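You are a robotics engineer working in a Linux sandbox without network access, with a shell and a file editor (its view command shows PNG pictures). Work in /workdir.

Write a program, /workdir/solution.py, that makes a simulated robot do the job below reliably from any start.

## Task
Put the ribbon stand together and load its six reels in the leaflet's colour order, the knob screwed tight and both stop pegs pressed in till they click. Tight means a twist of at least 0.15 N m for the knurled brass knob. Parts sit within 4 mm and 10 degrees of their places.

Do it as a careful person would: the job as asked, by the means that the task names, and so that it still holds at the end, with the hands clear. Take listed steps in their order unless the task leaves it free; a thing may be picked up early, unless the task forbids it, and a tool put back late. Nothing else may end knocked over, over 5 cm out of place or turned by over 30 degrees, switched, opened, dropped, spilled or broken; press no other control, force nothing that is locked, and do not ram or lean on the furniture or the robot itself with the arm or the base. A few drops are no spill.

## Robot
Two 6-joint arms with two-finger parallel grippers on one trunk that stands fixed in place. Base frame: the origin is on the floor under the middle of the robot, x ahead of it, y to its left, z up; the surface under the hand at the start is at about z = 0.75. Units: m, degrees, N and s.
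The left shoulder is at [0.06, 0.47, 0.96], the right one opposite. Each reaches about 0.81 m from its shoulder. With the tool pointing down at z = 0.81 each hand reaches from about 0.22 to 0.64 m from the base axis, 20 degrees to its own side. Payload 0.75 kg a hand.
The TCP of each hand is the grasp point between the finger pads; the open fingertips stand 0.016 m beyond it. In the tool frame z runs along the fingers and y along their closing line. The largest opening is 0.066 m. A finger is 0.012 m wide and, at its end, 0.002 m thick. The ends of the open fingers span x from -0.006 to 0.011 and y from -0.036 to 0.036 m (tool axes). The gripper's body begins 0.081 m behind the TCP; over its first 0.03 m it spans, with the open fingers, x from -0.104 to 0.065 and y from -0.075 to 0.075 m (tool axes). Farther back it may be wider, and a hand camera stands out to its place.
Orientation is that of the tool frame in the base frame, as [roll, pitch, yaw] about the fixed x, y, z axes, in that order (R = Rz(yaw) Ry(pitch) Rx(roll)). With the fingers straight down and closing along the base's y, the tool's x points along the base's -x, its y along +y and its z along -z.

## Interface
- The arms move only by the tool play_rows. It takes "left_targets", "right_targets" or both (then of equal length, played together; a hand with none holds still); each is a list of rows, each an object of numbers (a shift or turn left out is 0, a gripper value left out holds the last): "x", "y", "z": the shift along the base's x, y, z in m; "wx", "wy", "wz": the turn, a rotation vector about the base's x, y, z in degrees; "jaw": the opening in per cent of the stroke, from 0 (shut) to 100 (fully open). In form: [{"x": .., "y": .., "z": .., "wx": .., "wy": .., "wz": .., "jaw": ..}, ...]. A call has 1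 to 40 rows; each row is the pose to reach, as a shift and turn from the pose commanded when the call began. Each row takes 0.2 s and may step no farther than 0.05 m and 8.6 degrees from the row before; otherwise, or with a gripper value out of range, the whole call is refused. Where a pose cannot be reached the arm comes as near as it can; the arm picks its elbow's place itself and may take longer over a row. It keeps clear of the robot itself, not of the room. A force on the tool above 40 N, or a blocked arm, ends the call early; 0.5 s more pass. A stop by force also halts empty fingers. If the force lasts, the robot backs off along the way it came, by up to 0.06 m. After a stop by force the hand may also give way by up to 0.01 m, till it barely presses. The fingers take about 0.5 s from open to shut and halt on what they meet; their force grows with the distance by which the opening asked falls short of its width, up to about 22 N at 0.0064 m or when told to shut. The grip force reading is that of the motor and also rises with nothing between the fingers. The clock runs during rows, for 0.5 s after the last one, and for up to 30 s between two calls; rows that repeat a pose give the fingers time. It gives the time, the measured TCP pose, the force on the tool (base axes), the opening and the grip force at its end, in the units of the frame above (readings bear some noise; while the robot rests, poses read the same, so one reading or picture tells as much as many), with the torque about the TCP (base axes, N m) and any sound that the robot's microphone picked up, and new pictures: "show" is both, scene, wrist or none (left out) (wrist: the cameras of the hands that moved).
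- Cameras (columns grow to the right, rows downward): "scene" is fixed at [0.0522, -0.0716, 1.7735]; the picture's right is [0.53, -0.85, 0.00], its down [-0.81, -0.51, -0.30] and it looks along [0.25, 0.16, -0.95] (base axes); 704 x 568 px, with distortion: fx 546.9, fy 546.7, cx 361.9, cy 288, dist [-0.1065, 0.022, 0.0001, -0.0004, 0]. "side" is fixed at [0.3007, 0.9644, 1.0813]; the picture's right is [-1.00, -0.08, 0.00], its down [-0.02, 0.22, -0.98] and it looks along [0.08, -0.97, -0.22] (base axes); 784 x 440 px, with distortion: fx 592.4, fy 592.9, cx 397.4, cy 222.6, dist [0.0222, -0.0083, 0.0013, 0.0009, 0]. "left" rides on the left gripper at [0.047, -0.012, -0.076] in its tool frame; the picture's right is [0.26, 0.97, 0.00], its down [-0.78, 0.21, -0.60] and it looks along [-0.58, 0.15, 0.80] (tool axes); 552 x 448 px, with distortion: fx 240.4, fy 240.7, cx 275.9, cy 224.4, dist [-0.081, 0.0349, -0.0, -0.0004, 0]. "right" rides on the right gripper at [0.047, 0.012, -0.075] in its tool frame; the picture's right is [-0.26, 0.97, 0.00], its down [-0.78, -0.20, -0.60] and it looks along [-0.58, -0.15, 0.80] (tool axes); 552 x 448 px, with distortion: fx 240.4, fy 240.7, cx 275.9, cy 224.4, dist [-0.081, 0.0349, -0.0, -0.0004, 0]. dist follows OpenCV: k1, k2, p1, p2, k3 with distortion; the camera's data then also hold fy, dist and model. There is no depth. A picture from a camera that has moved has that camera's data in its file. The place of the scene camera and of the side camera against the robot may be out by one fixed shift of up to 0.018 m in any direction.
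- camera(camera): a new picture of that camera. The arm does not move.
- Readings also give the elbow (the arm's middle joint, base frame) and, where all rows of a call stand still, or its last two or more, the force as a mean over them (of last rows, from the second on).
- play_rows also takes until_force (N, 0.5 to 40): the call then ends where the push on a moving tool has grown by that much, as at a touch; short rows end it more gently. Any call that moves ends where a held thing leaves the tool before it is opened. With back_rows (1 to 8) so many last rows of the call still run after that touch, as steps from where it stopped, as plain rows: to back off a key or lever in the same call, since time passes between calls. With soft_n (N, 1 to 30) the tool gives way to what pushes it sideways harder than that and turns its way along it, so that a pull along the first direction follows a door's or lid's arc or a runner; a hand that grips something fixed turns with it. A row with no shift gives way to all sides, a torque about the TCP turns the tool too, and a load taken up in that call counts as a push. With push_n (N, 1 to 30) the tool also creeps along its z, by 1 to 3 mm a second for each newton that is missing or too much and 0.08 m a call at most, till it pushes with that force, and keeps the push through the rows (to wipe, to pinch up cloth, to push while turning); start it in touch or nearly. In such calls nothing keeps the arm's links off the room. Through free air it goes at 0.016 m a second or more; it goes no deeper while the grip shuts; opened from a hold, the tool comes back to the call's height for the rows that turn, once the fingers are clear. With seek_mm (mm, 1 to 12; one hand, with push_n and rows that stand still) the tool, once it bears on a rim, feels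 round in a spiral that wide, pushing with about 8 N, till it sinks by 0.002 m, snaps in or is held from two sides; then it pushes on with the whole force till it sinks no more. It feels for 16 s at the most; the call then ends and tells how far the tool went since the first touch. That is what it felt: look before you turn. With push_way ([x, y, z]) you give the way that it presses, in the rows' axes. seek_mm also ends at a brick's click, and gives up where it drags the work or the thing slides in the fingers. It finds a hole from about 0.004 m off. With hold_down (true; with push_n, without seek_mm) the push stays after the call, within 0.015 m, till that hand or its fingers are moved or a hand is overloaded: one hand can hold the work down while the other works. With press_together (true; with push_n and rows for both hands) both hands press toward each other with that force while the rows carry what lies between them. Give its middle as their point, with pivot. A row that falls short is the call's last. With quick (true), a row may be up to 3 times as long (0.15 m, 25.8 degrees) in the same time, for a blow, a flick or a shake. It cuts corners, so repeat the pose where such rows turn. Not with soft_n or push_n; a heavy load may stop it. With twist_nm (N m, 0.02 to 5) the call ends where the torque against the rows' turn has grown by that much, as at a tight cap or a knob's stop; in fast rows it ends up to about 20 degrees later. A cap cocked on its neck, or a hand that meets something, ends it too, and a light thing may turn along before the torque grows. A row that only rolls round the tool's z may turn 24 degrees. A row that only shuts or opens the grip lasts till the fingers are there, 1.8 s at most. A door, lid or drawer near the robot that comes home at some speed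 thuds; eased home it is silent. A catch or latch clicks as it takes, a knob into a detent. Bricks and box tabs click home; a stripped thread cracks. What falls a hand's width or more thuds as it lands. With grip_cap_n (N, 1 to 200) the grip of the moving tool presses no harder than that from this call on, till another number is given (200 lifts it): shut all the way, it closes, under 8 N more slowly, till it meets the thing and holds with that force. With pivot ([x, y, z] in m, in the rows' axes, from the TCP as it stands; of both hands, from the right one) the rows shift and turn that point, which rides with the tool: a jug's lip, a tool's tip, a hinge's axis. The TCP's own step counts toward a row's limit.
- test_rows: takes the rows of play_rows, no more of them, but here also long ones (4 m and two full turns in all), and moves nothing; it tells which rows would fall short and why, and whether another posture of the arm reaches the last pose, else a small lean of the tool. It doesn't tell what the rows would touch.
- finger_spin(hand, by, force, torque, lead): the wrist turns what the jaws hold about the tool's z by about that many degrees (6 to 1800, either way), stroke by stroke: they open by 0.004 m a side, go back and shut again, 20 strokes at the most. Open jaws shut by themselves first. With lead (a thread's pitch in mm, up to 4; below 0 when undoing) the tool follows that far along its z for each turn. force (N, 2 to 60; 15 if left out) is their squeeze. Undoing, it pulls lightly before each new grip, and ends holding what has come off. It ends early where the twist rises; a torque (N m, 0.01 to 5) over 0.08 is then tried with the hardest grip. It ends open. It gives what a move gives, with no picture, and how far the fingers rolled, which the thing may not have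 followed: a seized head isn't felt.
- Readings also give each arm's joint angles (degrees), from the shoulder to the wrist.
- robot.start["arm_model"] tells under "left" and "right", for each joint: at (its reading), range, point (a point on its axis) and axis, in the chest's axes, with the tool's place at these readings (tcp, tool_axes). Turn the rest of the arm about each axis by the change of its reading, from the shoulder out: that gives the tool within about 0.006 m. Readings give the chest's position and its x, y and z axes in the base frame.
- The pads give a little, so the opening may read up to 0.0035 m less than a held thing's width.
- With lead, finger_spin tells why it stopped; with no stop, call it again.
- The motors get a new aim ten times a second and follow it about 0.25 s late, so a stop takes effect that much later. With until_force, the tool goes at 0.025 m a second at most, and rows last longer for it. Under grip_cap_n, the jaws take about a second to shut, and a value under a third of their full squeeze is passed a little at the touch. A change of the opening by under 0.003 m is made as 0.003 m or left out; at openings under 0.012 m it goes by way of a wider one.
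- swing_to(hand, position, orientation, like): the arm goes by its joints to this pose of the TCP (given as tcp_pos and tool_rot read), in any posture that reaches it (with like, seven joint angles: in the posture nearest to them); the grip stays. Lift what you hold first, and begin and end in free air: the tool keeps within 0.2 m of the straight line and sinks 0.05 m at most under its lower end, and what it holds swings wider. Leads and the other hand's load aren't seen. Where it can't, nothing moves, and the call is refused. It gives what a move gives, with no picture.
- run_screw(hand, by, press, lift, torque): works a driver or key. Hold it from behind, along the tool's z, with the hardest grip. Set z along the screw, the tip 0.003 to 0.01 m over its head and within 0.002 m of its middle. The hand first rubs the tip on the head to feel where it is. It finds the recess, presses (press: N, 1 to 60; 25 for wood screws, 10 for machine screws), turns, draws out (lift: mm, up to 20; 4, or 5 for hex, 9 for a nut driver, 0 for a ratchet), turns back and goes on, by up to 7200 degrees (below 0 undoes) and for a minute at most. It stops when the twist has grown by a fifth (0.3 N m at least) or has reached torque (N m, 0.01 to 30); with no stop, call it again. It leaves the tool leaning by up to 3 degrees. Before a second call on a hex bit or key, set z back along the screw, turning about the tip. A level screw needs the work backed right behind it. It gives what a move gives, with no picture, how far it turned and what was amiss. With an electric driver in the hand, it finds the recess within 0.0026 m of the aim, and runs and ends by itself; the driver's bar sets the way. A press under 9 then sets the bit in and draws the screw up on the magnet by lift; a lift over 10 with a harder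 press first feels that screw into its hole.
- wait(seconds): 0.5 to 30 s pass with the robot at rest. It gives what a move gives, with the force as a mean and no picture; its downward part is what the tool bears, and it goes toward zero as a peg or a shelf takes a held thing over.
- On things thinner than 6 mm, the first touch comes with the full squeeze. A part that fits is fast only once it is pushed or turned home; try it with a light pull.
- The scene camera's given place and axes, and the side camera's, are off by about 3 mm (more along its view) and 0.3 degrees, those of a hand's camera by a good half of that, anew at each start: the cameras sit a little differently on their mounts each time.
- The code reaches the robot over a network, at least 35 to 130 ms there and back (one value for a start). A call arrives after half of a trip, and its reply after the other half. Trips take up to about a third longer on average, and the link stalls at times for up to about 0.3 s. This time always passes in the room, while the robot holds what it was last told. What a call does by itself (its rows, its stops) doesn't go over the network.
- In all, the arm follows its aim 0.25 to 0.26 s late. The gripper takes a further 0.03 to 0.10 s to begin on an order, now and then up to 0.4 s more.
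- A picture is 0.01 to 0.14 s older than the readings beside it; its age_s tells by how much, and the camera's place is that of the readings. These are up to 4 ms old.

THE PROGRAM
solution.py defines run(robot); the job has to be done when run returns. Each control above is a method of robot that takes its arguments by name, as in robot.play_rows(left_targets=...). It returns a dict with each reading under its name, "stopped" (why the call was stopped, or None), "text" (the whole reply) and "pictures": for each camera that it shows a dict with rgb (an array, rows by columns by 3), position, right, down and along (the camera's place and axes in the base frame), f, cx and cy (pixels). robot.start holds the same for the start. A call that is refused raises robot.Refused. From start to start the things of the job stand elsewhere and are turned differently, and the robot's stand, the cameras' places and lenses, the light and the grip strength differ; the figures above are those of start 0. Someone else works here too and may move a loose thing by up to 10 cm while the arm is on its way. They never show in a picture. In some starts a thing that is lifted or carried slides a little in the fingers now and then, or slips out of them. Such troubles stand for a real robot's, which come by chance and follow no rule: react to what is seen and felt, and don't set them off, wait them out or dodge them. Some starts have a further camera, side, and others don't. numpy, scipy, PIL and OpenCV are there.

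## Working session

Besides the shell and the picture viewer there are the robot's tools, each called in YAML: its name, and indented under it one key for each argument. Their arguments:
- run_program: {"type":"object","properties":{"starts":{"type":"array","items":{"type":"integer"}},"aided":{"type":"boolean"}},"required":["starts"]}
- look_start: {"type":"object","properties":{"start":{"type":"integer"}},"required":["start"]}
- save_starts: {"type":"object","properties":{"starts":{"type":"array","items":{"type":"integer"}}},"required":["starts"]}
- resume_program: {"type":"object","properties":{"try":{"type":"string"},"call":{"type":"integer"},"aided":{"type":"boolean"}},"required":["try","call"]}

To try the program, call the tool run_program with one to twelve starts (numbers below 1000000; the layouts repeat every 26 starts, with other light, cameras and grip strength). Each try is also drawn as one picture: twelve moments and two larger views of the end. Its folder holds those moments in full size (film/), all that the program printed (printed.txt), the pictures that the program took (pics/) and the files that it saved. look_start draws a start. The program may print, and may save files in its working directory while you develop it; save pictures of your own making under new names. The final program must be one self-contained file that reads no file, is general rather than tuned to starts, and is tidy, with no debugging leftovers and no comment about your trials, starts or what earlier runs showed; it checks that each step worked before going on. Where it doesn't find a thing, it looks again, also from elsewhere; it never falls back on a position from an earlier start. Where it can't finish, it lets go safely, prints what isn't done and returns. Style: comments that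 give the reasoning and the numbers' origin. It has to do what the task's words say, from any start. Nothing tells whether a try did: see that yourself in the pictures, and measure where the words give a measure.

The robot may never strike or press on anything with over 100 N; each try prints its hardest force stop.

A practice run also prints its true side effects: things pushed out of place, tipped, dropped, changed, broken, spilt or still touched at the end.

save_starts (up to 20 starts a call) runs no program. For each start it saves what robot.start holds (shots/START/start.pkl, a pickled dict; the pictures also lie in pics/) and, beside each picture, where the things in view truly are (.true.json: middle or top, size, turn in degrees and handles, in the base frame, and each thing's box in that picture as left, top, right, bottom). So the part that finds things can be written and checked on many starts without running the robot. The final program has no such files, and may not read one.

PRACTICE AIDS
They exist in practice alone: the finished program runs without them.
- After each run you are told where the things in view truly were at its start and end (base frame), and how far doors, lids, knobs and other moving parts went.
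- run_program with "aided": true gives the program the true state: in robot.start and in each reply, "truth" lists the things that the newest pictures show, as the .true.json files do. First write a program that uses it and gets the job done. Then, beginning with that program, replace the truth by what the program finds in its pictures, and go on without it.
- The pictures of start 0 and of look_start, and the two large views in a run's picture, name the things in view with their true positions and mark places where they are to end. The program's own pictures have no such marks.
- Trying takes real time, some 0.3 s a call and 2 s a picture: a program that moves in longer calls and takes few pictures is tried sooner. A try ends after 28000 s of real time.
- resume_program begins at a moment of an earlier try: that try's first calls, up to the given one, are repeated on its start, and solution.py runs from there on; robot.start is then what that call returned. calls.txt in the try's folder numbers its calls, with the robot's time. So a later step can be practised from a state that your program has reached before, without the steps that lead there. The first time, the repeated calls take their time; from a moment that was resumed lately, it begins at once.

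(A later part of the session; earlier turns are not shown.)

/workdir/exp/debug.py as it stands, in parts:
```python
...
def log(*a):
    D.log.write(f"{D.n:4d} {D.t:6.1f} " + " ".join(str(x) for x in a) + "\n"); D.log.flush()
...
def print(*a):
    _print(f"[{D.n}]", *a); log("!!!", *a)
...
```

run_program:
  starts: [79,67,61,63,58,68,71,55,56,64,66,69]
  aided: true

```text
start 79: the program ran to its end; ended at 244 s after 61 calls; force stops 0; side effects: none; picture: runs/043_start79/film.png
truly, at the start (base frame, m): ribbon stand base middle [0.582, -0.017, 0.82], turned -179.0 degrees; cross bar middle [0.365, 0.001, 0.758], turned -96.0 degrees; purple ribbon reel middle [0.516, 0.188, 0.762], turned -119.0 degrees; blue ribbon reel middle [0.457, 0.092, 0.762], turned 121.0 degrees; green ribbon reel middle [0.436, -0.115, 0.762], turned 6.0 degrees; yellow ribbon reel middle [0.661, 0.303, 0.762], turned 151.0 degrees; pink ribbon reel middle [0.496, -0.229, 0.762], turned -49.0 degrees; red ribbon reel middle [0.643, -0.157, 0.762], turned 50.0 degrees; knurled brass knob middle [0.53, -0.11, 0.758], turned -127.0 degrees; stop peg middle [0.559, -0.178, 0.756], turned -102.0 degrees; stop peg middle [0.552, 0.086, 0.756], turned -34.0 degrees; peg block middle [0.45, -0.025, 0.758], turned -90.0 degrees; spacer strip middle [0.47, -0.4, 0.754], turned -88.0 degrees
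truly, at the end (base frame, m): ribbon stand base middle [0.582, -0.017, 0.82], turned -179.0 degrees; cross bar middle [0.365, 0.001, 0.758], turned -96.0 degrees; purple ribbon reel middle [0.516, 0.188, 0.762], turned -119.0 degrees; blue ribbon reel middle [0.457, 0.092, 0.762], turned 121.0 degrees; green ribbon reel middle [0.337, -0.247, 0.762], turned 66.0 degrees; yellow ribbon reel middle [0.661, 0.303, 0.762], turned 151.0 degrees; pink ribbon reel middle [0.496, -0.229, 0.762], turned -49.0 degrees; red ribbon reel middle [0.643, -0.157, 0.762], turned 50.0 degrees; knurled brass knob middle [0.53, -0.11, 0.758], turned -127.0 degrees; stop peg middle [0.559, -0.178, 0.756], turned -102.0 degrees; stop peg middle [0.552, 0.086, 0.756], turned -34.0 degrees; spacer strip middle [0.47, -0.559, 0.754], turned -92.0 degrees; teal t-shirt middle [0.513, 0.502, 0.772], its own corners (two of the hem, then the upper outer ends) [[0.461, 0.495, 0.755], [0.48, 0.503, 0.752], [0.55, 0.445, 0.751], [0.428, 0.58, 0.751]], the middle of its top edge [0.56, 0.546, 0.752], 23% lying open; spacer strip middle [0.47, -0.506, 0.754], turned -89.0 degrees; album back board middle [0.47, -0.7, 0.788], turned -90.0 degrees; spacer strip middle [0.47, -0.453, 0.754], turned -91.0 degrees
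[54] cross bar: the pink reel can't be moved out of the way
[55] cross bar: the pink reel can't be moved out of the way
[56] cross bar: the pink reel can't be moved out of the way
[57] cross bar: the pink reel can't be moved out of the way
[58] cross bar: the pink reel can't be moved out of the way
[59] cross bar: the pink reel can't be moved out of the way
[60] cross bar: the pink reel can't be moved out of the way
[60] gave up at: cross bar
[60] Not done: cross bar, knob, green reel, yellow reel, blue reel, pink reel, purple reel, red reel, first stop peg, second stop peg
calls 60 t 153 cpu 158

start 67: the program ran to its end; ended at 1140 s after 741 calls; force stops 0; side effects: none; picture: runs/043_start67/film.png
truly, at the start (base frame, m): ribbon stand base middle [0.448, -0.02, 0.82], turned -98.0 degrees; cross bar middle [0.277, -0.025, 0.758], turned -102.0 degrees; purple ribbon reel middle [0.482, 0.296, 0.762], turned -141.0 degrees; blue ribbon reel middle [0.321, 0.267, 0.762], turned -92.0 degrees; green ribbon reel middle [0.352, -0.223, 0.762], turned -11.0 degrees; yellow ribbon reel middle [0.448, 0.204, 0.762], turned -129.0 degrees; pink ribbon reel middle [0.27, -0.213, 0.762], turned 167.0 degrees; red ribbon reel middle [0.517, -0.236, 0.762], turned -119.0 degrees; knurled brass knob middle [0.452, 0.121, 0.758], turned -161.0 degrees; stop peg middle [0.38, 0.132, 0.756], turned 66.0 degrees; stop peg middle [0.476, -0.159, 0.756], turned 162.0 degrees; peg block middle [0.35, -0.075, 0.758], turned -90.0 degrees; spacer strip middle [0.37, -0.45, 0.754], turned -88.0 degrees
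truly, at the end (base frame, m): ribbon stand base middle [0.443, -0.082, 0.82], turned -99.0 degrees; cross bar middle [0.443, -0.082, 0.873], turned -99.0 degrees; purple ribbon reel middle [0.456, -0.003, 0.872], turned -115.0 degrees; blue ribbon reel middle [0.451, -0.03, 0.872], turned -9.0 degrees; green ribbon reel middle [0.447, -0.055, 0.872], turned 171.0 degrees; yellow ribbon reel middle [0.438, -0.109, 0.871], turned -9.0 degrees; pink ribbon reel middle [0.434, -0.135, 0.871], turned -9.0 degrees; red ribbon reel middle [0.43, -0.161, 0.871], turned -9.0 degrees; knurled brass knob middle [0.443, -0.082, 0.889], turned 148.0 degrees; stop peg middle [0.46, 0.021, 0.881], turned 74.0 degrees; stop peg middle [0.426, -0.184, 0.881], turned -107.0 degrees; spacer strip middle [0.37, -0.556, 0.754], turned -89.0 degrees; spacer strip middle [0.37, -0.609, 0.754], turned -92.0 degrees; spacer strip middle [0.37, -0.503, 0.754], turned -91.0 degrees; teal t-shirt middle [0.412, 0.452, 0.772], its own corners (two of the hem, then the upper outer ends) [[0.361, 0.445, 0.755], [0.38, 0.453, 0.752], [0.45, 0.395, 0.751], [0.328, 0.53, 0.751]], the middle of its top edge [0.46, 0.496, 0.752], 23% lying open; spacer strip middle [0.37, -0.45, 0.754], turned -88.0 degrees
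[58] cross bar: the stand is not where it was
[361] green reel: the green reel does not go on
[740] Done: the stand is together, loaded and pegged.
calls 740 t 1140 cpu 98

start 61: the program ran to its end; ended at 1195 s after 797 calls; force stops 0; side effects: none; picture: runs/043_start61/film.png
truly, at the start (base frame, m): ribbon stand base middle [0.461, 0.004, 0.82], turned -85.0 degrees; cross bar middle [0.271, -0.101, 0.758], turned -89.0 degrees; purple ribbon reel middle [0.329, 0.106, 0.762], turned 148.0 degrees; blue ribbon reel middle [0.412, 0.236, 0.762], turned -84.0 degrees; green ribbon reel middle [0.274, -0.282, 0.762], turned -97.0 degrees; yellow ribbon reel middle [0.51, 0.238, 0.762], turned 104.0 degrees; pink ribbon reel middle [0.37, -0.214, 0.762], turned -41.0 degrees; red ribbon reel middle [0.516, -0.189, 0.762], turned 62.0 degrees; knurled brass knob middle [0.556, -0.109, 0.758], turned 171.0 degrees; stop peg middle [0.315, -0.074, 0.756], turned 128.0 degrees; stop peg middle [0.309, -0.03, 0.756], turned 82.0 degrees; peg block middle [0.35, -0.075, 0.758], turned -90.0 degrees; purple album page middle [0.545, -0.44, 0.77], turned -89.0 degrees; spacer strip middle [0.37, -0.45, 0.754], turned -88.0 degrees; spacer strip middle [0.37, -0.503, 0.754], turned -91.0 degrees; spacer strip middle [0.37, -0.556, 0.754], turned -89.0 degrees
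truly, at the end (base frame, m): ribbon stand base middle [0.449, 0.082, 0.82], turned -91.0 degrees; cross bar middle [0.449, 0.082, 0.873], turned -92.0 degrees; purple ribbon reel middle [0.451, 0.159, 0.872], turned 178.0 degrees; blue ribbon reel middle [0.451, 0.133, 0.872], turned 178.0 degrees; green ribbon reel middle [0.45, 0.107, 0.872], turned -2.0 degrees; yellow ribbon reel middle [0.448, 0.052, 0.872], turned 178.0 degrees; pink ribbon reel middle [0.447, 0.026, 0.872], turned 178.0 degrees; red ribbon reel middle [0.447, 0.002, 0.872], turned -2.0 degrees; knurled brass knob middle [0.449, 0.082, 0.889], turned -45.0 degrees; stop peg middle [0.446, -0.022, 0.881], turned -82.0 degrees; stop peg middle [0.452, 0.186, 0.881], turned 84.0 degrees; spacer strip middle [0.37, -0.556, 0.754], turned -89.0 degrees; spacer strip middle [0.37, -0.609, 0.754], turned -92.0 degrees; spacer strip middle [0.37, -0.503, 0.754], turned -91.0 degrees; teal t-shirt middle [0.412, 0.452, 0.772], its own corners (two of the hem, then the upper outer ends) [[0.361, 0.445, 0.755], [0.38, 0.454, 0.752], [0.45, 0.395, 0.751], [0.328, 0.53, 0.751]], the middle of its top edge [0.46, 0.497, 0.752], 23% lying open; spacer strip middle [0.37, -0.45, 0.754], turned -88.0 degrees
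[64] cross bar: the stand is not where it was
[136] cross bar: the cross bar does not reach its seat
[211] knob: the right arm was stopped: stopped in row 7 (right hand): the held thing left the tool; the commanded pose is now the measured one
[657] red reel: the red reel does not go on
[796] Done: the stand is together, loaded and pegged.
calls 796 t 1195 cpu 98

start 63: the program ran to its end; ended at 1102 s after 729 calls; force stops 0; side effects: none; picture: runs/043_start63/film.png
truly, at the start (base frame, m): ribbon stand base middle [0.497, -0.004, 0.82], turned 89.0 degrees; cross bar middle [0.255, -0.046, 0.758], turned -98.0 degrees; purple ribbon reel middle [0.457, 0.194, 0.762], turned -140.0 degrees; blue ribbon reel middle [0.259, 0.192, 0.762], turned -96.0 degrees; green ribbon reel middle [0.363, -0.283, 0.762], turned 136.0 degrees; yellow ribbon reel middle [0.339, 0.024, 0.762], turned 115.0 degrees; pink ribbon reel middle [0.494, -0.256, 0.762], turned -27.0 degrees; red ribbon reel middle [0.447, -0.162, 0.762], turned 33.0 degrees; knurled brass knob middle [0.362, 0.166, 0.758], turned 8.0 degrees; stop peg middle [0.345, 0.105, 0.756], turned -173.0 degrees; stop peg middle [0.28, -0.265, 0.756], turned 86.0 degrees; peg block middle [0.35, -0.075, 0.758], turned -90.0 degrees; ribbon stand leaflet middle [0.694, -0.033, 0.883], turned -87.0 degrees; spacer strip middle [0.37, -0.45, 0.754], turned -88.0 degrees
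truly, at the end (base frame, m): ribbon stand base middle [0.473, 0.138, 0.82], turned 85.0 degrees; cross bar middle [0.472, 0.137, 0.873], turned -95.0 degrees; purple ribbon reel middle [0.465, 0.057, 0.872], turned -5.0 degrees; blue ribbon reel middle [0.467, 0.083, 0.872], turned -5.0 degrees; green ribbon reel middle [0.47, 0.109, 0.872], turned 175.0 degrees; yellow ribbon reel middle [0.474, 0.165, 0.872], turned -5.0 degrees; pink ribbon reel middle [0.477, 0.19, 0.872], turned -5.0 degrees; red ribbon reel middle [0.479, 0.217, 0.872], turned -5.0 degrees; knurled brass knob middle [0.473, 0.138, 0.889], turned 7.0 degrees; stop peg middle [0.481, 0.241, 0.881], turned 88.0 degrees; stop peg middle [0.463, 0.034, 0.881], turned -95.0 degrees; spacer strip middle [0.37, -0.556, 0.754], turned -89.0 degrees; spacer strip middle [0.37, -0.609, 0.754], turned -92.0 degrees; spacer strip middle [0.37, -0.503, 0.754], turned -91.0 degrees; teal t-shirt middle [0.412, 0.452, 0.772], its own corners (two of the hem, then the upper outer ends) [[0.361, 0.445, 0.755], [0.38, 0.453, 0.752], [0.45, 0.395, 0.751], [0.328, 0.53, 0.751]], the middle of its top edge [0.46, 0.496, 0.752], 23% lying open; spacer strip middle [0.37, -0.45, 0.754], turned -88.0 degrees
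[728] Done: the stand is together, loaded and pegged.
calls 728 t 1102 cpu 90

start 58: the program ran to its end; ended at 1163 s after 778 calls; force stops 0; side effects: none; picture: runs/043_start58/film.png
truly, at the start (base frame, m): ribbon stand base middle [0.596, 0.06, 0.82], turned 106.0 degrees; cross bar middle [0.363, 0.124, 0.758], turned -100.0 degrees; purple ribbon reel middle [0.417, 0.308, 0.762], turned -41.0 degrees; blue ribbon reel middle [0.469, 0.174, 0.762], turned -100.0 degrees; green ribbon reel middle [0.415, -0.179, 0.762], turned -179.0 degrees; yellow ribbon reel middle [0.639, 0.355, 0.762], turned -37.0 degrees; pink ribbon reel middle [0.44, -0.069, 0.762], turned -87.0 degrees; red ribbon reel middle [0.559, -0.18, 0.762], turned -32.0 degrees; knurled brass knob middle [0.376, -0.095, 0.758], turned 159.0 degrees; stop peg middle [0.495, 0.086, 0.756], turned 87.0 degrees; stop peg middle [0.5, -0.089, 0.756], turned -11.0 degrees; peg block middle [0.45, 0.025, 0.758], turned -90.0 degrees; spacer strip middle [0.47, -0.35, 0.754], turned -88.0 degrees; spacer strip middle [0.47, -0.403, 0.754], turned -91.0 degrees; spacer strip middle [0.47, -0.456, 0.754], turned -89.0 degrees
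truly, at the end (base frame, m): ribbon stand base middle [0.489, 0.187, 0.82], turned 76.0 degrees; cross bar middle [0.489, 0.186, 0.873], turned -104.0 degrees; purple ribbon reel middle [0.469, 0.109, 0.872], turned 6.0 degrees; blue ribbon reel middle [0.476, 0.135, 0.872], turned 166.0 degrees; green ribbon reel middle [0.482, 0.159, 0.872], turned 166.0 degrees; yellow ribbon reel middle [0.496, 0.214, 0.872], turned 163.0 degrees; pink ribbon reel middle [0.502, 0.238, 0.872], turned -14.0 degrees; red ribbon reel middle [0.509, 0.264, 0.872], turned 166.0 degrees; knurled brass knob middle [0.489, 0.187, 0.889], turned -122.0 degrees; stop peg middle [0.515, 0.287, 0.881], turned 67.0 degrees; stop peg middle [0.463, 0.086, 0.881], turned -109.0 degrees; teal t-shirt middle [0.513, 0.552, 0.772], its own corners (two of the hem, then the upper outer ends) [[0.461, 0.545, 0.755], [0.48, 0.553, 0.752], [0.55, 0.495, 0.751], [0.428, 0.63, 0.751]], the middle of its top edge [0.56, 0.596, 0.752], 23% lying open; album back board middle [0.47, -0.65, 0.788], turned -90.0 degrees; spacer strip middle [0.47, -0.509, 0.754], turned -92.0 degrees; spacer strip middle [0.47, -0.456, 0.754], turned -89.0 degrees; spacer strip middle [0.47, -0.403, 0.754], turned -91.0 degrees
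[777] Done: the stand is together, loaded and pegged.
calls 777 t 1163 cpu 92

start 68: the program ran to its end; ended at 1099 s after 691 calls; force stops 0; side effects: none; picture: runs/043_start68/film.png
truly, at the start (base frame, m): ribbon stand base middle [0.499, 0.046, 0.82], turned 82.0 degrees; cross bar middle [0.241, 0.062, 0.758], turned -89.0 degrees; purple ribbon reel middle [0.359, 0.211, 0.762], turned -70.0 degrees; blue ribbon reel middle [0.352, 0.357, 0.762], turned -152.0 degrees; green ribbon reel middle [0.316, -0.215, 0.762], turned 20.0 degrees; yellow ribbon reel middle [0.503, 0.266, 0.762], turned 101.0 degrees; pink ribbon reel middle [0.513, -0.116, 0.762], turned 57.0 degrees; red ribbon reel middle [0.4, -0.126, 0.762], turned -69.0 degrees; knurled brass knob middle [0.421, 0.191, 0.758], turned -176.0 degrees; stop peg middle [0.383, 0.111, 0.756], turned -60.0 degrees; stop peg middle [0.337, 0.099, 0.756], turned -166.0 degrees; peg block middle [0.35, -0.025, 0.758], turned -90.0 degrees; teal t-shirt middle [0.413, 0.502, 0.772], its own corners (two of the hem, then the upper outer ends) [[0.361, 0.495, 0.755], [0.38, 0.503, 0.752], [0.45, 0.445, 0.751], [0.328, 0.58, 0.751]], the middle of its top edge [0.46, 0.546, 0.752], 23% lying open; spacer strip middle [0.37, -0.4, 0.754], turned -88.0 degrees; ribbon stand leaflet middle [0.68, 0.033, 0.883], turned -90.0 degrees; purple album page middle [0.545, -0.39, 0.77], turned -89.0 degrees
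truly, at the end (base frame, m): ribbon stand base middle [0.476, 0.12, 0.82], turned 80.0 degrees; cross bar middle [0.477, 0.12, 0.873], turned -100.0 degrees; purple ribbon reel middle [0.463, 0.042, 0.872], turned -10.0 degrees; blue ribbon reel middle [0.467, 0.067, 0.872], turned -10.0 degrees; green ribbon reel middle [0.472, 0.092, 0.872], turned -10.0 degrees; yellow ribbon reel middle [0.482, 0.148, 0.872], turned -10.0 degrees; pink ribbon reel middle [0.486, 0.174, 0.872], turned -10.0 degrees; red ribbon reel middle [0.491, 0.2, 0.872], turned 170.0 degrees; knurled brass knob middle [0.476, 0.12, 0.889], turned 178.0 degrees; stop peg middle [0.383, 0.111, 0.756], turned -60.0 degrees; stop peg middle [0.458, 0.017, 0.881], turned -93.0 degrees; teal t-shirt middle [0.413, 0.502, 0.772], its own corners (two of the hem, then the upper outer ends) [[0.361, 0.495, 0.755], [0.38, 0.503, 0.752], [0.45, 0.445, 0.751], [0.328, 0.58, 0.751]], the middle of its top edge [0.46, 0.546, 0.752], 23% lying open; spacer strip middle [0.37, -0.559, 0.754], turned -92.0 degrees; spacer strip middle [0.37, -0.506, 0.754], turned -89.0 degrees; album back board middle [0.37, -0.7, 0.788], turned -90.0 degrees; spacer strip middle [0.37, -0.453, 0.754], turned -91.0 degrees
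[644] second stop peg: the stop peg is not where it was
[651] second stop peg: the stop peg is not where it was
[658] second stop peg: the stop peg is not where it was
[665] second stop peg: the stop peg is not where it was
[672] second stop peg: the stop peg is not where it was
[679] second stop peg: the stop peg is not where it was
[686] second stop peg: the stop peg is not where it was
[689] gave up at: second stop peg
[690] Not done: second stop peg
calls 690 t 1099 cpu 132

start 71: the program ran to its end; ended at 953 s after 647 calls; force stops 0; side effects: none; picture: runs/043_start71/film.png
truly, at the start (base frame, m): ribbon stand base middle [0.552, 0.092, 0.82], turned -90.0 degrees; cross bar middle [0.55, 0.325, 0.758], turned 98.0 degrees; purple ribbon reel middle [0.464, 0.296, 0.762], turned -121.0 degrees; blue ribbon reel middle [0.331, 0.347, 0.762], turned 128.0 degrees; green ribbon reel middle [0.307, -0.135, 0.762], turned -165.0 degrees; yellow ribbon reel middle [0.304, 0.259, 0.762], turned -23.0 degrees; pink ribbon reel middle [0.317, 0.024, 0.762], turned -55.0 degrees; red ribbon reel middle [0.469, -0.098, 0.762], turned -120.0 degrees; knurled brass knob middle [0.282, 0.131, 0.758], turned 143.0 degrees; stop peg middle [0.572, -0.089, 0.756], turned 16.0 degrees; stop peg middle [0.383, 0.121, 0.756], turned -169.0 degrees; peg block middle [0.4, 0.025, 0.758], turned -90.0 degrees; spacer strip middle [0.42, -0.35, 0.754], turned -88.0 degrees; spacer strip middle [0.42, -0.403, 0.754], turned -91.0 degrees; purple album page middle [0.595, -0.34, 0.77], turned -89.0 degrees; spacer strip middle [0.42, -0.456, 0.754], turned -89.0 degrees
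truly, at the end (base frame, m): ribbon stand base middle [0.487, 0.134, 0.82], turned -90.0 degrees; cross bar middle [0.487, 0.134, 0.873], turned 90.0 degrees; purple ribbon reel middle [0.487, 0.214, 0.871], turned 0.0 degrees; blue ribbon reel middle [0.487, 0.188, 0.871], turned -180.0 degrees; green ribbon reel middle [0.487, 0.162, 0.871], turned 0.0 degrees; yellow ribbon reel middle [0.487, 0.105, 0.872], turned 0.0 degrees; pink ribbon reel middle [0.487, 0.079, 0.872], turned -180.0 degrees; red ribbon reel middle [0.487, 0.054, 0.872], turned -180.0 degrees; knurled brass knob middle [0.487, 0.134, 0.889], turned 141.0 degrees; stop peg middle [0.487, 0.03, 0.881], turned -84.0 degrees; stop peg middle [0.487, 0.238, 0.881], turned 95.0 degrees; album back board middle [0.42, -0.65, 0.788], turned -90.0 degrees; teal t-shirt middle [0.462, 0.552, 0.772], its own corners (two of the hem, then the upper outer ends) [[0.411, 0.545, 0.755], [0.43, 0.554, 0.752], [0.5, 0.495, 0.751], [0.378, 0.63, 0.751]], the middle of its top edge [0.51, 0.597, 0.752], 23% lying open; spacer strip middle [0.42, -0.509, 0.754], turned -92.0 degrees; spacer strip middle [0.42, -0.456, 0.754], turned -89.0 degrees; spacer strip middle [0.42, -0.403, 0.754], turned -91.0 degrees
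[646] Done: the stand is together, loaded and pegged.
calls 646 t 953 cpu 81

start 55: the program ran to its end; ended at 1120 s after 707 calls; force stops 0; side effects: none; picture: runs/043_start55/film.png
truly, at the start (base frame, m): ribbon stand base middle [0.449, 0.101, 0.82], turned 97.0 degrees; cross bar middle [0.222, -0.07, 0.758], turned -103.0 degrees; purple ribbon reel middle [0.244, 0.238, 0.762], turned -12.0 degrees; blue ribbon reel middle [0.376, 0.259, 0.762], turned -1.0 degrees; green ribbon reel middle [0.275, -0.231, 0.762], turned 15.0 degrees; yellow ribbon reel middle [0.468, 0.322, 0.762], turned 97.0 degrees; pink ribbon reel middle [0.447, -0.064, 0.762], turned -102.0 degrees; red ribbon reel middle [0.397, -0.265, 0.762], turned 74.0 degrees; knurled brass knob middle [0.353, -0.15, 0.758], turned 150.0 degrees; stop peg middle [0.318, 0.216, 0.756], turned 124.0 degrees; stop peg middle [0.293, 0.121, 0.756], turned 0.0 degrees; peg block middle [0.3, -0.025, 0.758], turned -90.0 degrees; ribbon stand leaflet middle [0.643, 0.082, 0.883], turned -87.0 degrees; spacer strip middle [0.32, -0.4, 0.754], turned -88.0 degrees
truly, at the end (base frame, m): ribbon stand base middle [0.455, 0.099, 0.82], turned 96.0 degrees; cross bar middle [0.454, 0.099, 0.873], turned -84.0 degrees; purple ribbon reel middle [0.462, 0.019, 0.871], turned -174.0 degrees; blue ribbon reel middle [0.459, 0.047, 0.871], turned -174.0 degrees; green ribbon reel middle [0.457, 0.072, 0.871], turned -174.0 degrees; yellow ribbon reel middle [0.451, 0.126, 0.872], turned -158.0 degrees; pink ribbon reel middle [0.449, 0.153, 0.872], turned 6.0 degrees; red ribbon reel middle [0.446, 0.178, 0.872], turned -174.0 degrees; knurled brass knob middle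 [0.455, 0.099, 0.889], turned 38.0 degrees; stop peg middle [0.444, 0.202, 0.881], turned 88.0 degrees; stop peg middle [0.465, -0.005, 0.881], turned -74.0 degrees; teal t-shirt middle [0.363, 0.502, 0.772], its own corners (two of the hem, then the upper outer ends) [[0.311, 0.495, 0.755], [0.33, 0.503, 0.752], [0.4, 0.445, 0.751], [0.278, 0.58, 0.751]], the middle of its top edge [0.41, 0.546, 0.752], 23% lying open; spacer strip middle [0.32, -0.559, 0.754], turned -92.0 degrees; spacer strip middle [0.32, -0.506, 0.754], turned -89.0 degrees; album back board middle [0.32, -0.7, 0.788], turned -90.0 degrees; white album page middle [0.495, -0.545, 0.77], turned -92.0 degrees
[706] Done: the stand is together, loaded and pegged.
calls 706 t 1120 cpu 84

start 56: the program ran to its end; ended at 208 s after 82 calls; force stops 1, the hardest at 40 N; side effects: none; picture: runs/043_start56/film.png
truly, at the start (base frame, m): ribbon stand base middle [0.445, 0.006, 0.82], turned -86.0 degrees; cross bar middle [0.255, 0.045, 0.758], turned -80.0 degrees; purple ribbon reel middle [0.554, -0.078, 0.762], turned -180.0 degrees; blue ribbon reel middle [0.555, 0.264, 0.762], turned 73.0 degrees; green ribbon reel middle [0.497, -0.199, 0.762], turned 174.0 degrees; yellow ribbon reel middle [0.48, 0.162, 0.762], turned 166.0 degrees; pink ribbon reel middle [0.298, -0.243, 0.762], turned 113.0 degrees; red ribbon reel middle [0.391, -0.265, 0.762], turned -158.0 degrees; knurled brass knob middle [0.557, 0.18, 0.758], turned -144.0 degrees; stop peg middle [0.534, 0.074, 0.756], turned 49.0 degrees; stop peg middle [0.578, -0.181, 0.756], turned -97.0 degrees; peg block middle [0.35, -0.075, 0.758], turned -90.0 degrees; spacer strip middle [0.37,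 -0.45, 0.754], turned -88.0 degrees; purple album page middle [0.545, -0.44, 0.77], turned -89.0 degrees; spacer strip middle [0.37, -0.503, 0.754], turned -91.0 degrees; ribbon stand leaflet middle [0.708, -0.019, 0.883], turned -90.0 degrees
truly, at the end (base frame, m): ribbon stand base middle [0.311, 0.052, 0.82], turned -102.0 degrees; cross bar middle [0.247, 0.043, 0.758], turned -103.0 degrees; purple ribbon reel middle [0.554, -0.078, 0.762], turned -180.0 degrees; blue ribbon reel middle [0.555, 0.264, 0.762], turned 73.0 degrees; green ribbon reel middle [0.497, -0.199, 0.762], turned 174.0 degrees; yellow ribbon reel middle [0.59, 0.373, 0.762], turned -164.0 degrees; pink ribbon reel middle [0.298, -0.243, 0.762], turned 113.0 degrees; red ribbon reel middle [0.391, -0.265, 0.762], turned -158.0 degrees; knurled brass knob middle [0.557, 0.18, 0.758], turned -144.0 degrees; stop peg middle [0.534, 0.074, 0.756], turned 49.0 degrees; stop peg middle [0.578, -0.181, 0.756], turned -97.0 degrees; spacer strip middle [0.37, -0.556, 0.754], turned -89.0 degrees; spacer strip middle [0.37, -0.609, 0.754], turned -92.0 degrees; teal t-shirt middle [0.412, 0.452, 0.772], its own corners (two of the hem, then the upper outer ends) [[0.361, 0.445, 0.755], [0.38, 0.453, 0.752], [0.45, 0.395, 0.751], [0.328, 0.53, 0.751]], the middle of its top edge [0.46, 0.496, 0.752], 23% lying open; spacer strip middle [0.37, -0.503, 0.754], turned -91.0 degrees; spacer strip middle [0.37, -0.45, 0.754], turned -88.0 degrees
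[74] cross bar: the left arm was stopped: stopped in row 21 (left hand): the force on the tool passed its limit at 40 N (the readings are from after the stop); the commanded pose is now the measured one
[76] cross bar: no hand can get at the cross bar
[77] cross bar: no hand can get at the cross bar
[78] cross bar: no hand can get at the cross bar
[79] cross bar: no hand can get at the cross bar
[80] cross bar: no hand can get at the cross bar
[81] cross bar: no hand can get at the cross bar
[81] gave up at: cross bar
[81] Not done: cross bar, knob, green reel, yellow reel, blue reel, pink reel, purple reel, red reel, first stop peg, second stop peg
calls 81 t 189 cpu 81

start 64: the program ran to its end; ended at 1197 s after 782 calls; force stops 0; side effects: none; picture: runs/043_start64/film.png
truly, at the start (base frame, m): ribbon stand base middle [0.544, -0.016, 0.82], turned 114.0 degrees; cross bar middle [0.297, 0.112, 0.758], turned -82.0 degrees; purple ribbon reel middle [0.501, 0.265, 0.762], turned 163.0 degrees; blue ribbon reel middle [0.524, 0.174, 0.762], turned 57.0 degrees; green ribbon reel middle [0.393, -0.139, 0.762], turned -179.0 degrees; yellow ribbon reel middle [0.347, 0.345, 0.762], turned 52.0 degrees; pink ribbon reel middle [0.397, 0.176, 0.762], turned 35.0 degrees; red ribbon reel middle [0.592, -0.229, 0.762], turned 165.0 degrees; knurled brass knob middle [0.299, -0.239, 0.758], turned -109.0 degrees; stop peg middle [0.516, -0.172, 0.756], turned 66.0 degrees; stop peg middle [0.46, -0.212, 0.756], turned 72.0 degrees; peg block middle [0.4, -0.025, 0.758], turned -90.0 degrees; spacer strip middle [0.42, -0.4, 0.754], turned -88.0 degrees; spacer strip middle [0.42, -0.453, 0.754], turned -91.0 degrees
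truly, at the end (base frame, m): ribbon stand base middle [0.49, 0.145, 0.82], turned 72.0 degrees; cross bar middle [0.49, 0.145, 0.873], turned -108.0 degrees; purple ribbon reel middle [0.465, 0.069, 0.872], turned -18.0 degrees; blue ribbon reel middle [0.473, 0.094, 0.872], turned -18.0 degrees; green ribbon reel middle [0.481, 0.118, 0.872], turned -18.0 degrees; yellow ribbon reel middle [0.498, 0.171, 0.872], turned 162.0 degrees; pink ribbon reel middle [0.507, 0.196, 0.872], turned 161.0 degrees; red ribbon reel middle [0.515, 0.221, 0.872], turned 162.0 degrees; knurled brass knob middle [0.49, 0.145, 0.889], turned -102.0 degrees; stop peg middle [0.522, 0.243, 0.881], turned 105.0 degrees; stop peg middle [0.457, 0.046, 0.881], turned -100.0 degrees; teal t-shirt middle [0.463, 0.502, 0.772], its own corners (two of the hem, then the upper outer ends) [[0.411, 0.495, 0.755], [0.43, 0.503, 0.752], [0.5, 0.445, 0.751], [0.378, 0.58, 0.751]], the middle of its top edge [0.51, 0.546, 0.752], 23% lying open; spacer strip middle [0.42, -0.559, 0.754], turned -92.0 degrees; spacer strip middle [0.42, -0.506, 0.754], turned -89.0 degrees; album back board middle [0.42, -0.7, 0.788], turned -90.0 degrees; spacer strip middle [0.42, -0.453, 0.754], turned -91.0 degrees
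[114] cross bar: the left arm was stopped: stopped in row 8 (left hand): the held thing left the tool; the commanded pose is now the measured one
[200] knob: the left arm was stopped: stopped in row 6 (left hand): the held thing left the tool; the commanded pose is now the measured one
[781] Done: the stand is together, loaded and pegged.
calls 781 t 1197 cpu 96

start 66: the program ran to its end; ended at 1162 s after 784 calls; force stops 0; side effects: none; picture: runs/043_start66/film.png
truly, at the start (base frame, m): ribbon stand base middle [0.413, 0.027, 0.82], turned -88.0 degrees; cross bar middle [0.23, 0.034, 0.758], turned -104.0 degrees; purple ribbon reel middle [0.305, 0.282, 0.762], turned 25.0 degrees; blue ribbon reel middle [0.445, 0.208, 0.762], turned -152.0 degrees; green ribbon reel middle [0.23, -0.153, 0.762], turned -104.0 degrees; yellow ribbon reel middle [0.466, 0.378, 0.762], turned 157.0 degrees; pink ribbon reel middle [0.367, -0.175, 0.762], turned -165.0 degrees; red ribbon reel middle [0.347, -0.263, 0.762], turned -92.0 degrees; knurled brass knob middle [0.253, 0.41, 0.758], turned 137.0 degrees; stop peg middle [0.293, -0.182, 0.756], turned 142.0 degrees; stop peg middle [0.436, -0.111, 0.756], turned -9.0 degrees; peg block middle [0.3, -0.025, 0.758], turned -90.0 degrees; ribbon stand leaflet middle [0.616, -0.042, 0.883], turned -96.0 degrees; spacer strip middle [0.32, -0.4, 0.754], turned -88.0 degrees; purple album page middle [0.495, -0.39, 0.77], turned -89.0 degrees; spacer strip middle [0.32, -0.453, 0.754], turned -91.0 degrees
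truly, at the end (base frame, m): ribbon stand base middle [0.389, 0.041, 0.82], turned -94.0 degrees; cross bar middle [0.389, 0.04, 0.873], turned -94.0 degrees; purple ribbon reel middle [0.395, 0.121, 0.872], turned -4.0 degrees; blue ribbon reel middle [0.393, 0.095, 0.872], turned -4.0 degrees; green ribbon reel middle [0.391, 0.068, 0.872], turned -4.0 degrees; yellow ribbon reel middle [0.387, 0.012, 0.872], turned -4.0 degrees; pink ribbon reel middle [0.385, -0.013, 0.872], turned -4.0 degrees; red ribbon reel middle [0.384, -0.038, 0.872], turned 176.0 degrees; knurled brass knob middle [0.389, 0.041, 0.889], turned 46.0 degrees; stop peg middle [0.397, 0.144, 0.881], turned 91.0 degrees; stop peg middle [0.382, -0.063, 0.881], turned -88.0 degrees; teal t-shirt middle [0.362, 0.502, 0.772], its own corners (two of the hem, then the upper outer ends) [[0.311, 0.495, 0.755], [0.33, 0.504, 0.752], [0.4, 0.445, 0.751], [0.278, 0.58, 0.751]], the middle of its top edge [0.41, 0.547, 0.752], 23% lying open; spacer strip middle [0.32, -0.559, 0.754], turned -92.0 degrees; spacer strip middle [0.32, -0.506, 0.754], turned -89.0 degrees; white album page middle [0.495, -0.545, 0.77], turned -92.0 degrees; album back board middle [0.32, -0.7, 0.788], turned -90.0 degrees
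[90] cross bar: the stand is not where it was
[133] cross bar: the cross bar does not reach its seat
[783] Done: the stand is together, loaded and pegged.
calls 783 t 1162 cpu 89

start 69: the program ran to its end; ended at 1153 s after 766 calls; force stops 0; side effects: none; picture: runs/043_start69/film.png
truly, at the start (base frame, m): ribbon stand base middle [0.516, -0.002, 0.82], turned -99.0 degrees; cross bar middle [0.41, 0.002, 0.758], turned 89.0 degrees; purple ribbon reel middle [0.359, 0.269, 0.762], turned 13.0 degrees; blue ribbon reel middle [0.4, 0.17, 0.762], turned 17.0 degrees; green ribbon reel middle [0.364, -0.175, 0.762], turned 81.0 degrees; yellow ribbon reel middle [0.443, 0.308, 0.762], turned -90.0 degrees; pink ribbon reel middle [0.284, -0.057, 0.762], turned -178.0 degrees; red ribbon reel middle [0.542, -0.173, 0.762], turned 126.0 degrees; knurled brass knob middle [0.458, 0.241, 0.758], turned -162.0 degrees; stop peg middle [0.533, 0.261, 0.756], turned -72.0 degrees; stop peg middle [0.525, 0.141, 0.756], turned 119.0 degrees; peg block middle [0.35, 0.025, 0.758], turned -90.0 degrees; spacer strip middle [0.37, -0.35, 0.754], turned -88.0 degrees; teal t-shirt middle [0.412, 0.552, 0.772], its own corners (two of the hem, then the upper outer ends) [[0.361, 0.545, 0.755], [0.38, 0.554, 0.752], [0.45, 0.495, 0.751], [0.328, 0.63, 0.751]], the middle of its top edge [0.46, 0.597, 0.752], 23% lying open; ribbon stand leaflet middle [0.699, 0.08, 0.883], turned -90.0 degrees; spacer strip middle [0.37, -0.403, 0.754], turned -91.0 degrees
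truly, at the end (base frame, m): ribbon stand base middle [0.434, -0.072, 0.82], turned -102.0 degrees; cross bar middle [0.434, -0.072, 0.873], turned 78.0 degrees; purple ribbon reel middle [0.451, 0.007, 0.872], turned -12.0 degrees; blue ribbon reel middle [0.446, -0.018, 0.872], turned 168.0 degrees; green ribbon reel middle [0.44, -0.045, 0.872], turned -12.0 degrees; yellow ribbon reel middle [0.428, -0.098, 0.872], turned -12.0 degrees; pink ribbon reel middle [0.423, -0.124, 0.872], turned -12.0 degrees; red ribbon reel middle [0.417, -0.15, 0.872], turned -12.0 degrees; knurled brass knob middle [0.434, -0.072, 0.889], turned 114.0 degrees; stop peg middle [0.412, -0.173, 0.881], turned -88.0 degrees; stop peg middle [0.456, 0.03, 0.881], turned 73.0 degrees; teal t-shirt middle [0.412, 0.552, 0.772], its own corners (two of the hem, then the upper outer ends) [[0.361, 0.545, 0.755], [0.38, 0.554, 0.752], [0.45, 0.495, 0.751], [0.328, 0.63, 0.751]], the middle of its top edge [0.46, 0.597, 0.752], 23% lying open; album back board middle [0.37, -0.65, 0.788], turned -90.0 degrees; spacer strip middle [0.37, -0.509, 0.754], turned -92.0 degrees; spacer strip middle [0.37, -0.456, 0.754], turned -89.0 degrees; spacer strip middle [0.37, -0.403, 0.754], turned -91.0 degrees
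[557] purple reel: the purple reel does not go on
[765] Done: the stand is together, loaded and pegged.
calls 765 t 1153 cpu 94
```

```bash
cd /workdir; cat > dev/ends.sh <<'E'
#!/bin/bash
for d in /workdir/runs/$1_start*; do echo -n "$(basename $d) "; grep " END " $d/log.txt | sed -E 's/np.float64//g; s/array//g; s/[()]//g; s/ +/ /g; s/.* END //' | cut -c1-125; done
E
chmod +x dev/ends.sh; dev/ends.sh 043; cat > dev/lg.sh <<'E'
#!/bin/bash
# lg.sh RUN_START FROM TO [width]
awk -v a=$2 -v b=$3 '$1>=a && $1<=b' /workdir/runs/${1/_/_start}/log.txt | sed -E 's/^ *([0-9]+) +[0-9.]+ +/\1 /; s/; the commanded pose is now the measured one//; s/ +/ /g; s/\[ /[/g; s/ \]/]/g' | cut -c1-${4:-170}
E
chmod +x dev/lg.sh; dev/lg.sh 043_56 28 77
```

```text
043_start55 [-80.4, -52.2, -27.2, 27.2, 54.2, 79.4] [[103.5, -0.8, 8. ], [-104.6, -0.1, 8. ]] [ 0. 0. 139.] y-58 t0 [ 0.1 1. 123. ] y-180
043_start56 [48.8, -284.6, 179.6, -398.7, 267.2, 267.7] [[-94.8, 272.7, -2. ], [143.8, 372.9, -2. ]] [-176.3 214. 8. ] y-42 t0 [ 22.1 -60
043_start58 [-79.6, -52.6, -27.9, 28.9, 53.6, 80.5] [[104.3, -0.8, 8. ], [-103.3, 1. , 8. ]] [ 0. 0. 139.] y162 t0 [ -1. -0.2 123. ] y-18
043_start61 [-77.0, -51.0, -25.0, 30.0, 56.0, 80.0] [[104. , 0.6, 8. ], [-104. , -0.6, 8. ]] [ 0. 0. 139.] y46 t0 [ 0. 0. 123.] y-1 t0
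043_start63 [-80.3, -54.2, -28.1, 28.1, 53.2, 80.3] [[104.4, 0.1, 8. ], [-103.4, -0. , 8. ]] [ 0. 0. 139.] y-78 t0 [ -1.1 0.9 123. ] y-18
043_start64 [-80.0, -53.8, -28.5, 27.2, 53.8, 80.0] [[103.1, -0.2, 8. ], [-104.4, 0.8, 8. ]] [ 0. 0. 139.] y-174 t0 [ 0. 0. 123.] y-180 t
043_start66 [-81.2, -55.1, -28.1, 28.1, 53.1, 78.2] [[-104.3, 0.7, 8. ], [103.2, 0.2, 8. ]] [ -0. 0. 139.] y140 t0 [ 1. 0.1 123. ] y0 t0
043_start67 [-80.1, -52.6, -27.3, 27.4, 53.8, 80.1] [[-104.4, 0.7, 8. ], [103.4, -0.8, 8. ]] [ 0. 0. 139.] y-113 t0 [ 0. 0. 123.] y0 t0
043_start68 [-79.2, -53.9, -28.4, 28.4, 54.7, 81.2] [[ -25.2, 91. , -117. ], [-104.7, 0.8, 8. ]] [ 0. -0. 139.] y98 t0 [ 0.2 -1. 123. ] y
043_start69 [-80.8, -55.3, -27.7, 26.7, 53.2, 79.8] [[103.4, -0.5, 8. ], [-104.3, 0.3, 8. ]] [ -0. 0. 139.] y-144 t0 [ -0. 0. 123.] y-180
043_start71 [-80.0, -54.0, -28.0, 29.0, 55.0, 80.0] [[104., 0., 8.], [-104., -0., 8.]] [ 0. 0. 139.] y-129 t0 [ 0. 0. 123.] y-180 t0
043_start79 [-201.8, -100.1, 249.6, -331.3, 215.0, 128.1] [[157.7, 211.6, -2. ], [-104.1, 177.1, -2. ]] [53.6 92.1 8. ] y52 t0 [216.7 -21
28 find stand True [449.2 4. 745.9] 0 pic 3
28 find purple reel True [557.7 -79.1 762.] 0 pic 3
28 find blue reel True [557.8 265.5 762.] 0 pic 3
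28 find green reel True [500.7 -201. 761.9] 0 pic 3
28 find yellow reel True [482.6 162.3 761.9] 0 pic 3
28 find pink reel True [300.5 -244.7 762.] 0 pic 3
28 find red reel True [394. -267. 762.] 0 pic 3
28 find cross bar True [256.8 44.9 758.] 0 pic 3
28 find spare block True [352.5 -76.7 757.6] 0 pic 3
28 find knob True [560.2 181.2 758.4] 0 pic 3
28 find stop peg True [581.8 -187.9 756.5] 0 pic 3
28 find stop peg True [541. 78.6 756.5] 0 pic 3
28 survey []
28 find stand True [450.1 4. 746.8] 0 pic 3
28 find purple reel True [559.3 -79.4 762.] 0 pic 3
28 find blue reel True [559. 265.9 762.1] 0 pic 3
28 find green reel True [502.3 -201.6 762.] 0 pic 3
28 find yellow reel True [483.8 162.4 762.] 0 pic 3
28 find pink reel True [301.7 -245.6 762.] 0 pic 3
28 find red reel True [395.5 -267.9 762.1] 0 pic 3
28 find cross bar True [257.6 44.6 758.3] 0 pic 3
28 find spare block True [353.6 -77.3 757.7] 0 pic 3
28 find knob True [561.5 181.4 758.4] 0 pic 3
28 find stop peg True [583.5 -188.3 756.5] 0 pic 3
28 find stop peg True [542.4 78.5 756.5] 0 pic 3
28 survey []
28 calibrated [array([-0.7, -0.4, 0.1, 1.4, -0.1, -2.]), array([1.5, -0.1, 0.3, -4.7, -1.7, 3.])] [array([0.8, 0.6, -1.4]), array([-5.3, -1.7, 4.9])] ['purple', 'blue', '
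28 === STEP cross bar cpu 52
29 travel right 1 miss [-0.6 -0. -1.5] q [-19.7 -15. 100.3 -0.5 84.9 0.5]
30 survey []
30 PICK yellow reel left tilt 28 cost 0.1 at [483.8 162.4 762.] final True
31 travel left 1 miss [1. -0.6 -2.8] q [24.1 33.6 91.4 32.7 48.6 -86.2]
32 fit watch yellow reel pic 32 share 0.95 n 150 off [-0.9 1.9 2.7] [0. -0.3 0.]
35 settle True 3 [0.7 0.6 1.] 0.4 q [25.7 37.8 90.5 35. 45.4 -87.7]
36 fit watch yellow reel pic 36 share 0.89 n 150 off [-0.1 0.5 0.8] [0.3 -0.5 0.]
39 settle True 3 [-0.5 0.3 0.1] 0.3 q [27.2 41.9 88.6 36.6 43.4 -88.1]
40 jaw (0.0, 4) 0.0512
42 fit measure_hold yellow reel pic 42 share 0.87 n 127 off [0. -0.8 -0.2] [0.2 -0.8 -0.]
42 held yellow reel 0.0512 [-0.2 0. -0.1] [-0.7 0.1 0.4]
42 PUT yellow reel [590. 375. 762.] -60
43 travel left 1 miss [0.4 0.2 0.3] q [2.2 38.7 84. 31.7 48.1 -76.9]
44 fit measure_hold yellow reel pic 44 share 0.86 n 125 off [0. -0. -0.] [-0. -0. 0.]
48 jaw (0.066,) 0.066
50 travel left 1 miss [-1.2 -0.7 1.2] q [-19.9 -15.2 100. -0.1 85.3 0.2]
51 survey []
51 SLIDE left tilt 30 cost 0.3 at [450.1 4. 746.8] final False via [432.6 62.] to [415. 120. 750.] -86 from -86
53 travel left 2 miss [-0.5 -0.2 0.3] q [62.5 42.4 59.1 -30.5 68.3 76.3]
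54 fit watch stand pic 54 share 0.76 n 328 off [-1.5 2.5 3.] [-0.3 0.6 -0.5]
59 settle True 5 [-0.3 0.2 -0.2] 0.1 q [60.5 45.3 59.9 -31.2 63.8 75.7]
60 fit watch stand pic 60 share 0.80 n 321 off [-1.5 -0.7 1.4] [-0.3 0.5 -0.2]
63 settle True 3 [0.7 -0.3 0.2] 0.1 q [59.1 48.8 58.3 -31.5 61.5 75.3]
64 jaw (0.0, 4) 0.0238
69 jaw (0.06,) 0.0598
70 slid [412.2 123.1 750.] -86
71 travel left 1 miss [-1.4 -0.6 -0.2] q [-19.9 -15.2 100.2 -0.1 85.1 -0.]
72 survey []
72 PICK cross bar left tilt 0 cost 0.5 at [257.6 44.6 758.3] final True
73 >> play_rows ['stopped in row 21 (left hand): the force on the tool passed its limit at 40 N (the readings are from after the stop)']
74 !!! cross bar: the left arm was stopped: stopped in row 21 (left hand): the force on the tool passed its limit at 40 N (the readings are from after the stop)
74 === STEP cross bar cpu 63
75 travel left 1 miss [-1.3 -0.3 0.5] q [-20.2 -15.3 100.2 0.2 85. -0.2]
76 fit survey stand pic 76 share 0.07 n 16 off [2.8 -3.7 0.1] [0. 0.1 -3.5]
76 fit survey cross bar pic 76 share 0.17 n 19 off [3.4 -3.3 0.] [0. 0.1 -2.5]
76 fit survey spare block pic 76 share 0.37 n 22 off [-3.1 -1.1 -0.1] [0.1 0. -1.4]
76 find stand True [314. 52. 750.1] 0 pic 76
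76 find cross bar True [249.6 42. 758.5] 0 pic 76
76 find spare block True [348.3 -97.5 757.7] 0 pic 76
76 survey []
76 !!! cross bar: no hand can get at the cross bar
76 === STEP cross bar cpu 68
77 survey []
77 !!! cross bar: no hand can get at the cross bar
77 === STEP cross bar cpu 71
```

```bash
cd /workdir; python3 - <<'E'
import cv2, numpy as np, glob
fs = sorted(glob.glob('runs/043_start56/pics/*scene*.png')); print([f.split('/')[-1] for f in fs][:8], sorted(x.split('/')[-1] for x in glob.glob('runs/043_start56/film/*')))
ims = [cv2.imread(f) for f in fs if f.split('/')[-1][:3] in ('072','076')]
if len(ims) < 2: ims = [cv2.imread(f) for f in fs[3:5]]
cv2.imwrite('v/a.png', np.hstack([cv2.resize(i, None, fx=.7, fy=.7) for i in ims]))
E
dev/lg.sh 043_68 636 660
```

```text
['000_scene.png', '004_scene.png', '040_scene.png', '065_scene.png', '090_scene.png', '095_scene.png', '096_scene.png', '097_scene.png'] ['00_0s.png', '01_19s.png', '02_39s.png', '03_55s.png', '04_103s.png', '05_120s.png', '06_140s.png', '07_166s.png', '08_189s.png', '09_194s.png', '10_203s.png', '11_208s.png']
636 >> swing_to ['heard: snap']
636 pressed 11 [-105.5 0.8 -11.6] F [0.1 0.4 12.] tq -0.05 w 11.6 1
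637 home True 
638 jaw (0.028,) 0.0275
639 === STEP second stop peg cpu 87
641 travel right 2 miss [-0.9 0.9 -0.3] q [-20. -15.1 100.1 0.2 85.2 -0.2]
642 survey []
642 PICK stop peg left tilt 20 cost 0.8 at [384.3 105.2 756.5] final False
643 travel left 1 miss [-0.7 0.9 -0.] q [45.6 22.7 107. 9.2 32.4 -19.7]
644 fit watch stop peg pic 644 share 0.83 n 29 off [0.4 0.7 -0.5] [0.1 0. 2.1]
644 !!! second stop peg: the stop peg is not where it was
646 jaw (0.0406,) 0.0405
647 === STEP second stop peg cpu 93
648 travel left 1 miss [0.2 1. 1.5] q [-20.1 -15. 99.7 -0.2 85.1 -0.2]
649 find stop peg True [384.2 105.2 756.5] 0 pic 649
649 survey []
649 PICK stop peg left tilt 20 cost 1.5 at [384.2 105.2 756.5] final False
650 travel left 1 miss [-1.9 0.3 -0.9] q [45.9 22.6 107.3 8.8 31.8 -19.1]
651 fit watch stop peg pic 651 share 0.80 n 28 off [0.7 0.2 -1.4] [0.2 0.1 2.3]
651 !!! second stop peg: the stop peg is not where it was
653 jaw (0.0406,) 0.0405
654 === STEP second stop peg cpu 100
655 travel left 1 miss [-1.1 1.8 1.7] q [-20.4 -15.2 99.9 0.1 85. -0.4]
656 find stop peg True [384.2 105.1 756.5] 0 pic 656
656 survey []
656 PICK stop peg left tilt 20 cost 2.0 at [384.2 105.1 756.5] final False
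657 travel left 1 miss [-0.1 -0.4 -0.2] q [45.5 22. 109.1 9.6 30.7 159.9]
658 fit watch stop peg pic 658 share 0.89 n 31 off [1. 0.2 0.3] [-0.2 0.3 -178.5]
658 !!! second stop peg: the stop peg is not where it was
660 jaw (0.0406,) 0.0405
```

View /workdir/v/a.png

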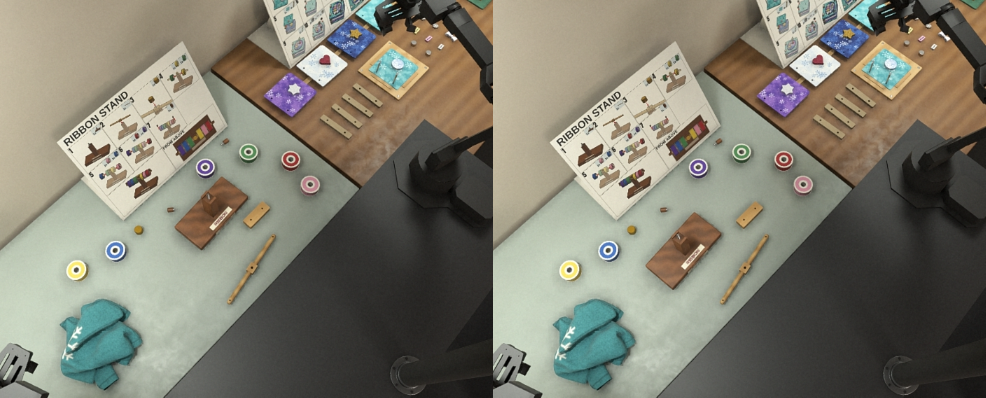

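```bash
cd /workdir; python3 - <<'E'
import cv2, numpy as np, glob
a = cv2.imread('runs/043_start56/pics/095_scene.png')[130:480, 150:500]; b = cv2.imread('runs/043_start56/pics/090_scene.png')[130:480, 150:500]
p = cv2.imread('runs/043_start68/ov/0644.png'); 
cv2.imwrite('v/a.png', np.hstack([b, a, cv2.resize(p, (431, 350))]))
E
sed -n 70,76p runs/043_start56/calls.txt; grep -n "def colour_match" -A22 src/d_find.py; grep -n "COLOURS\|TONES" src/*.py | head
```

```text
70 172.2 s play_rows
71 176.7 s play_rows
72 176.8 s camera
73 182.8 s play_rows
74 184.2 s swing_to
75 189.0 s play_rows
76 189.1 s camera
134:def colour_match(picture, thing, T):
135-    """How much of the part's blob has its colour if it lies at T."""
136-    length, width, height = thing.rest.blob
137-    spots = np.stack(np.meshgrid(np.linspace(-0.4, 0.4, 9) * length, np.linspace(-0.4, 0.4, 9) * width, [height]), -1)
138-    pixels = picture.project(apply(inv(picture.place) @ T @ inv(thing.rest.pose), spots[:, :, 0]))
139-    shown = picture.shows(pixels)
140-    like = likeness(tones(picture.sample(picture.soft, pixels), picture.table), thing.colour)
141-    return float(like[shown].mean()) if shown.any() else 0.0
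142-
143-
144-def search(picture, thing, others, rests, region, rough=False):
145-    """The best fit of a part in a region of the cells, clear of the others unless the camera's place is `rough`; or None."""
146-    best = None
147-    for rest in rests:
148-        length, width, height = rest.blob
149-        colours, shown = top_view(picture, height)
150-        tone = tones(colours, picture.table)
151-        allowed = shown & region & ~covered(picture, [other for other in others if not (rough or other.rides(thing))], height)
152-        like = likeness(tone, thing.colour) * shown
153-        for x, y, yaw, score in blobs(like, greyness(tone), length, width, allowed, 3):
154-            fit = fit_thing(picture, thing, rest.at(x, y, yaw + np.array(rest.turns)), ROUGH if rough else ON_TABLE,
155-                            0.012, others, tries=2)
156-            fit.rest, fit.merit = rest, fit.share * math.sqrt(score)
src/c_parts.py:114:TONES = dict(purple=[(0.29, 0.75, -0.5)], blue=[(-0.38, 0.55, -0.25)], green=[(-0.42, -0.34, -0.35)],
src/d_find.py:43:    for a, b, v in TONES[colour]:
```

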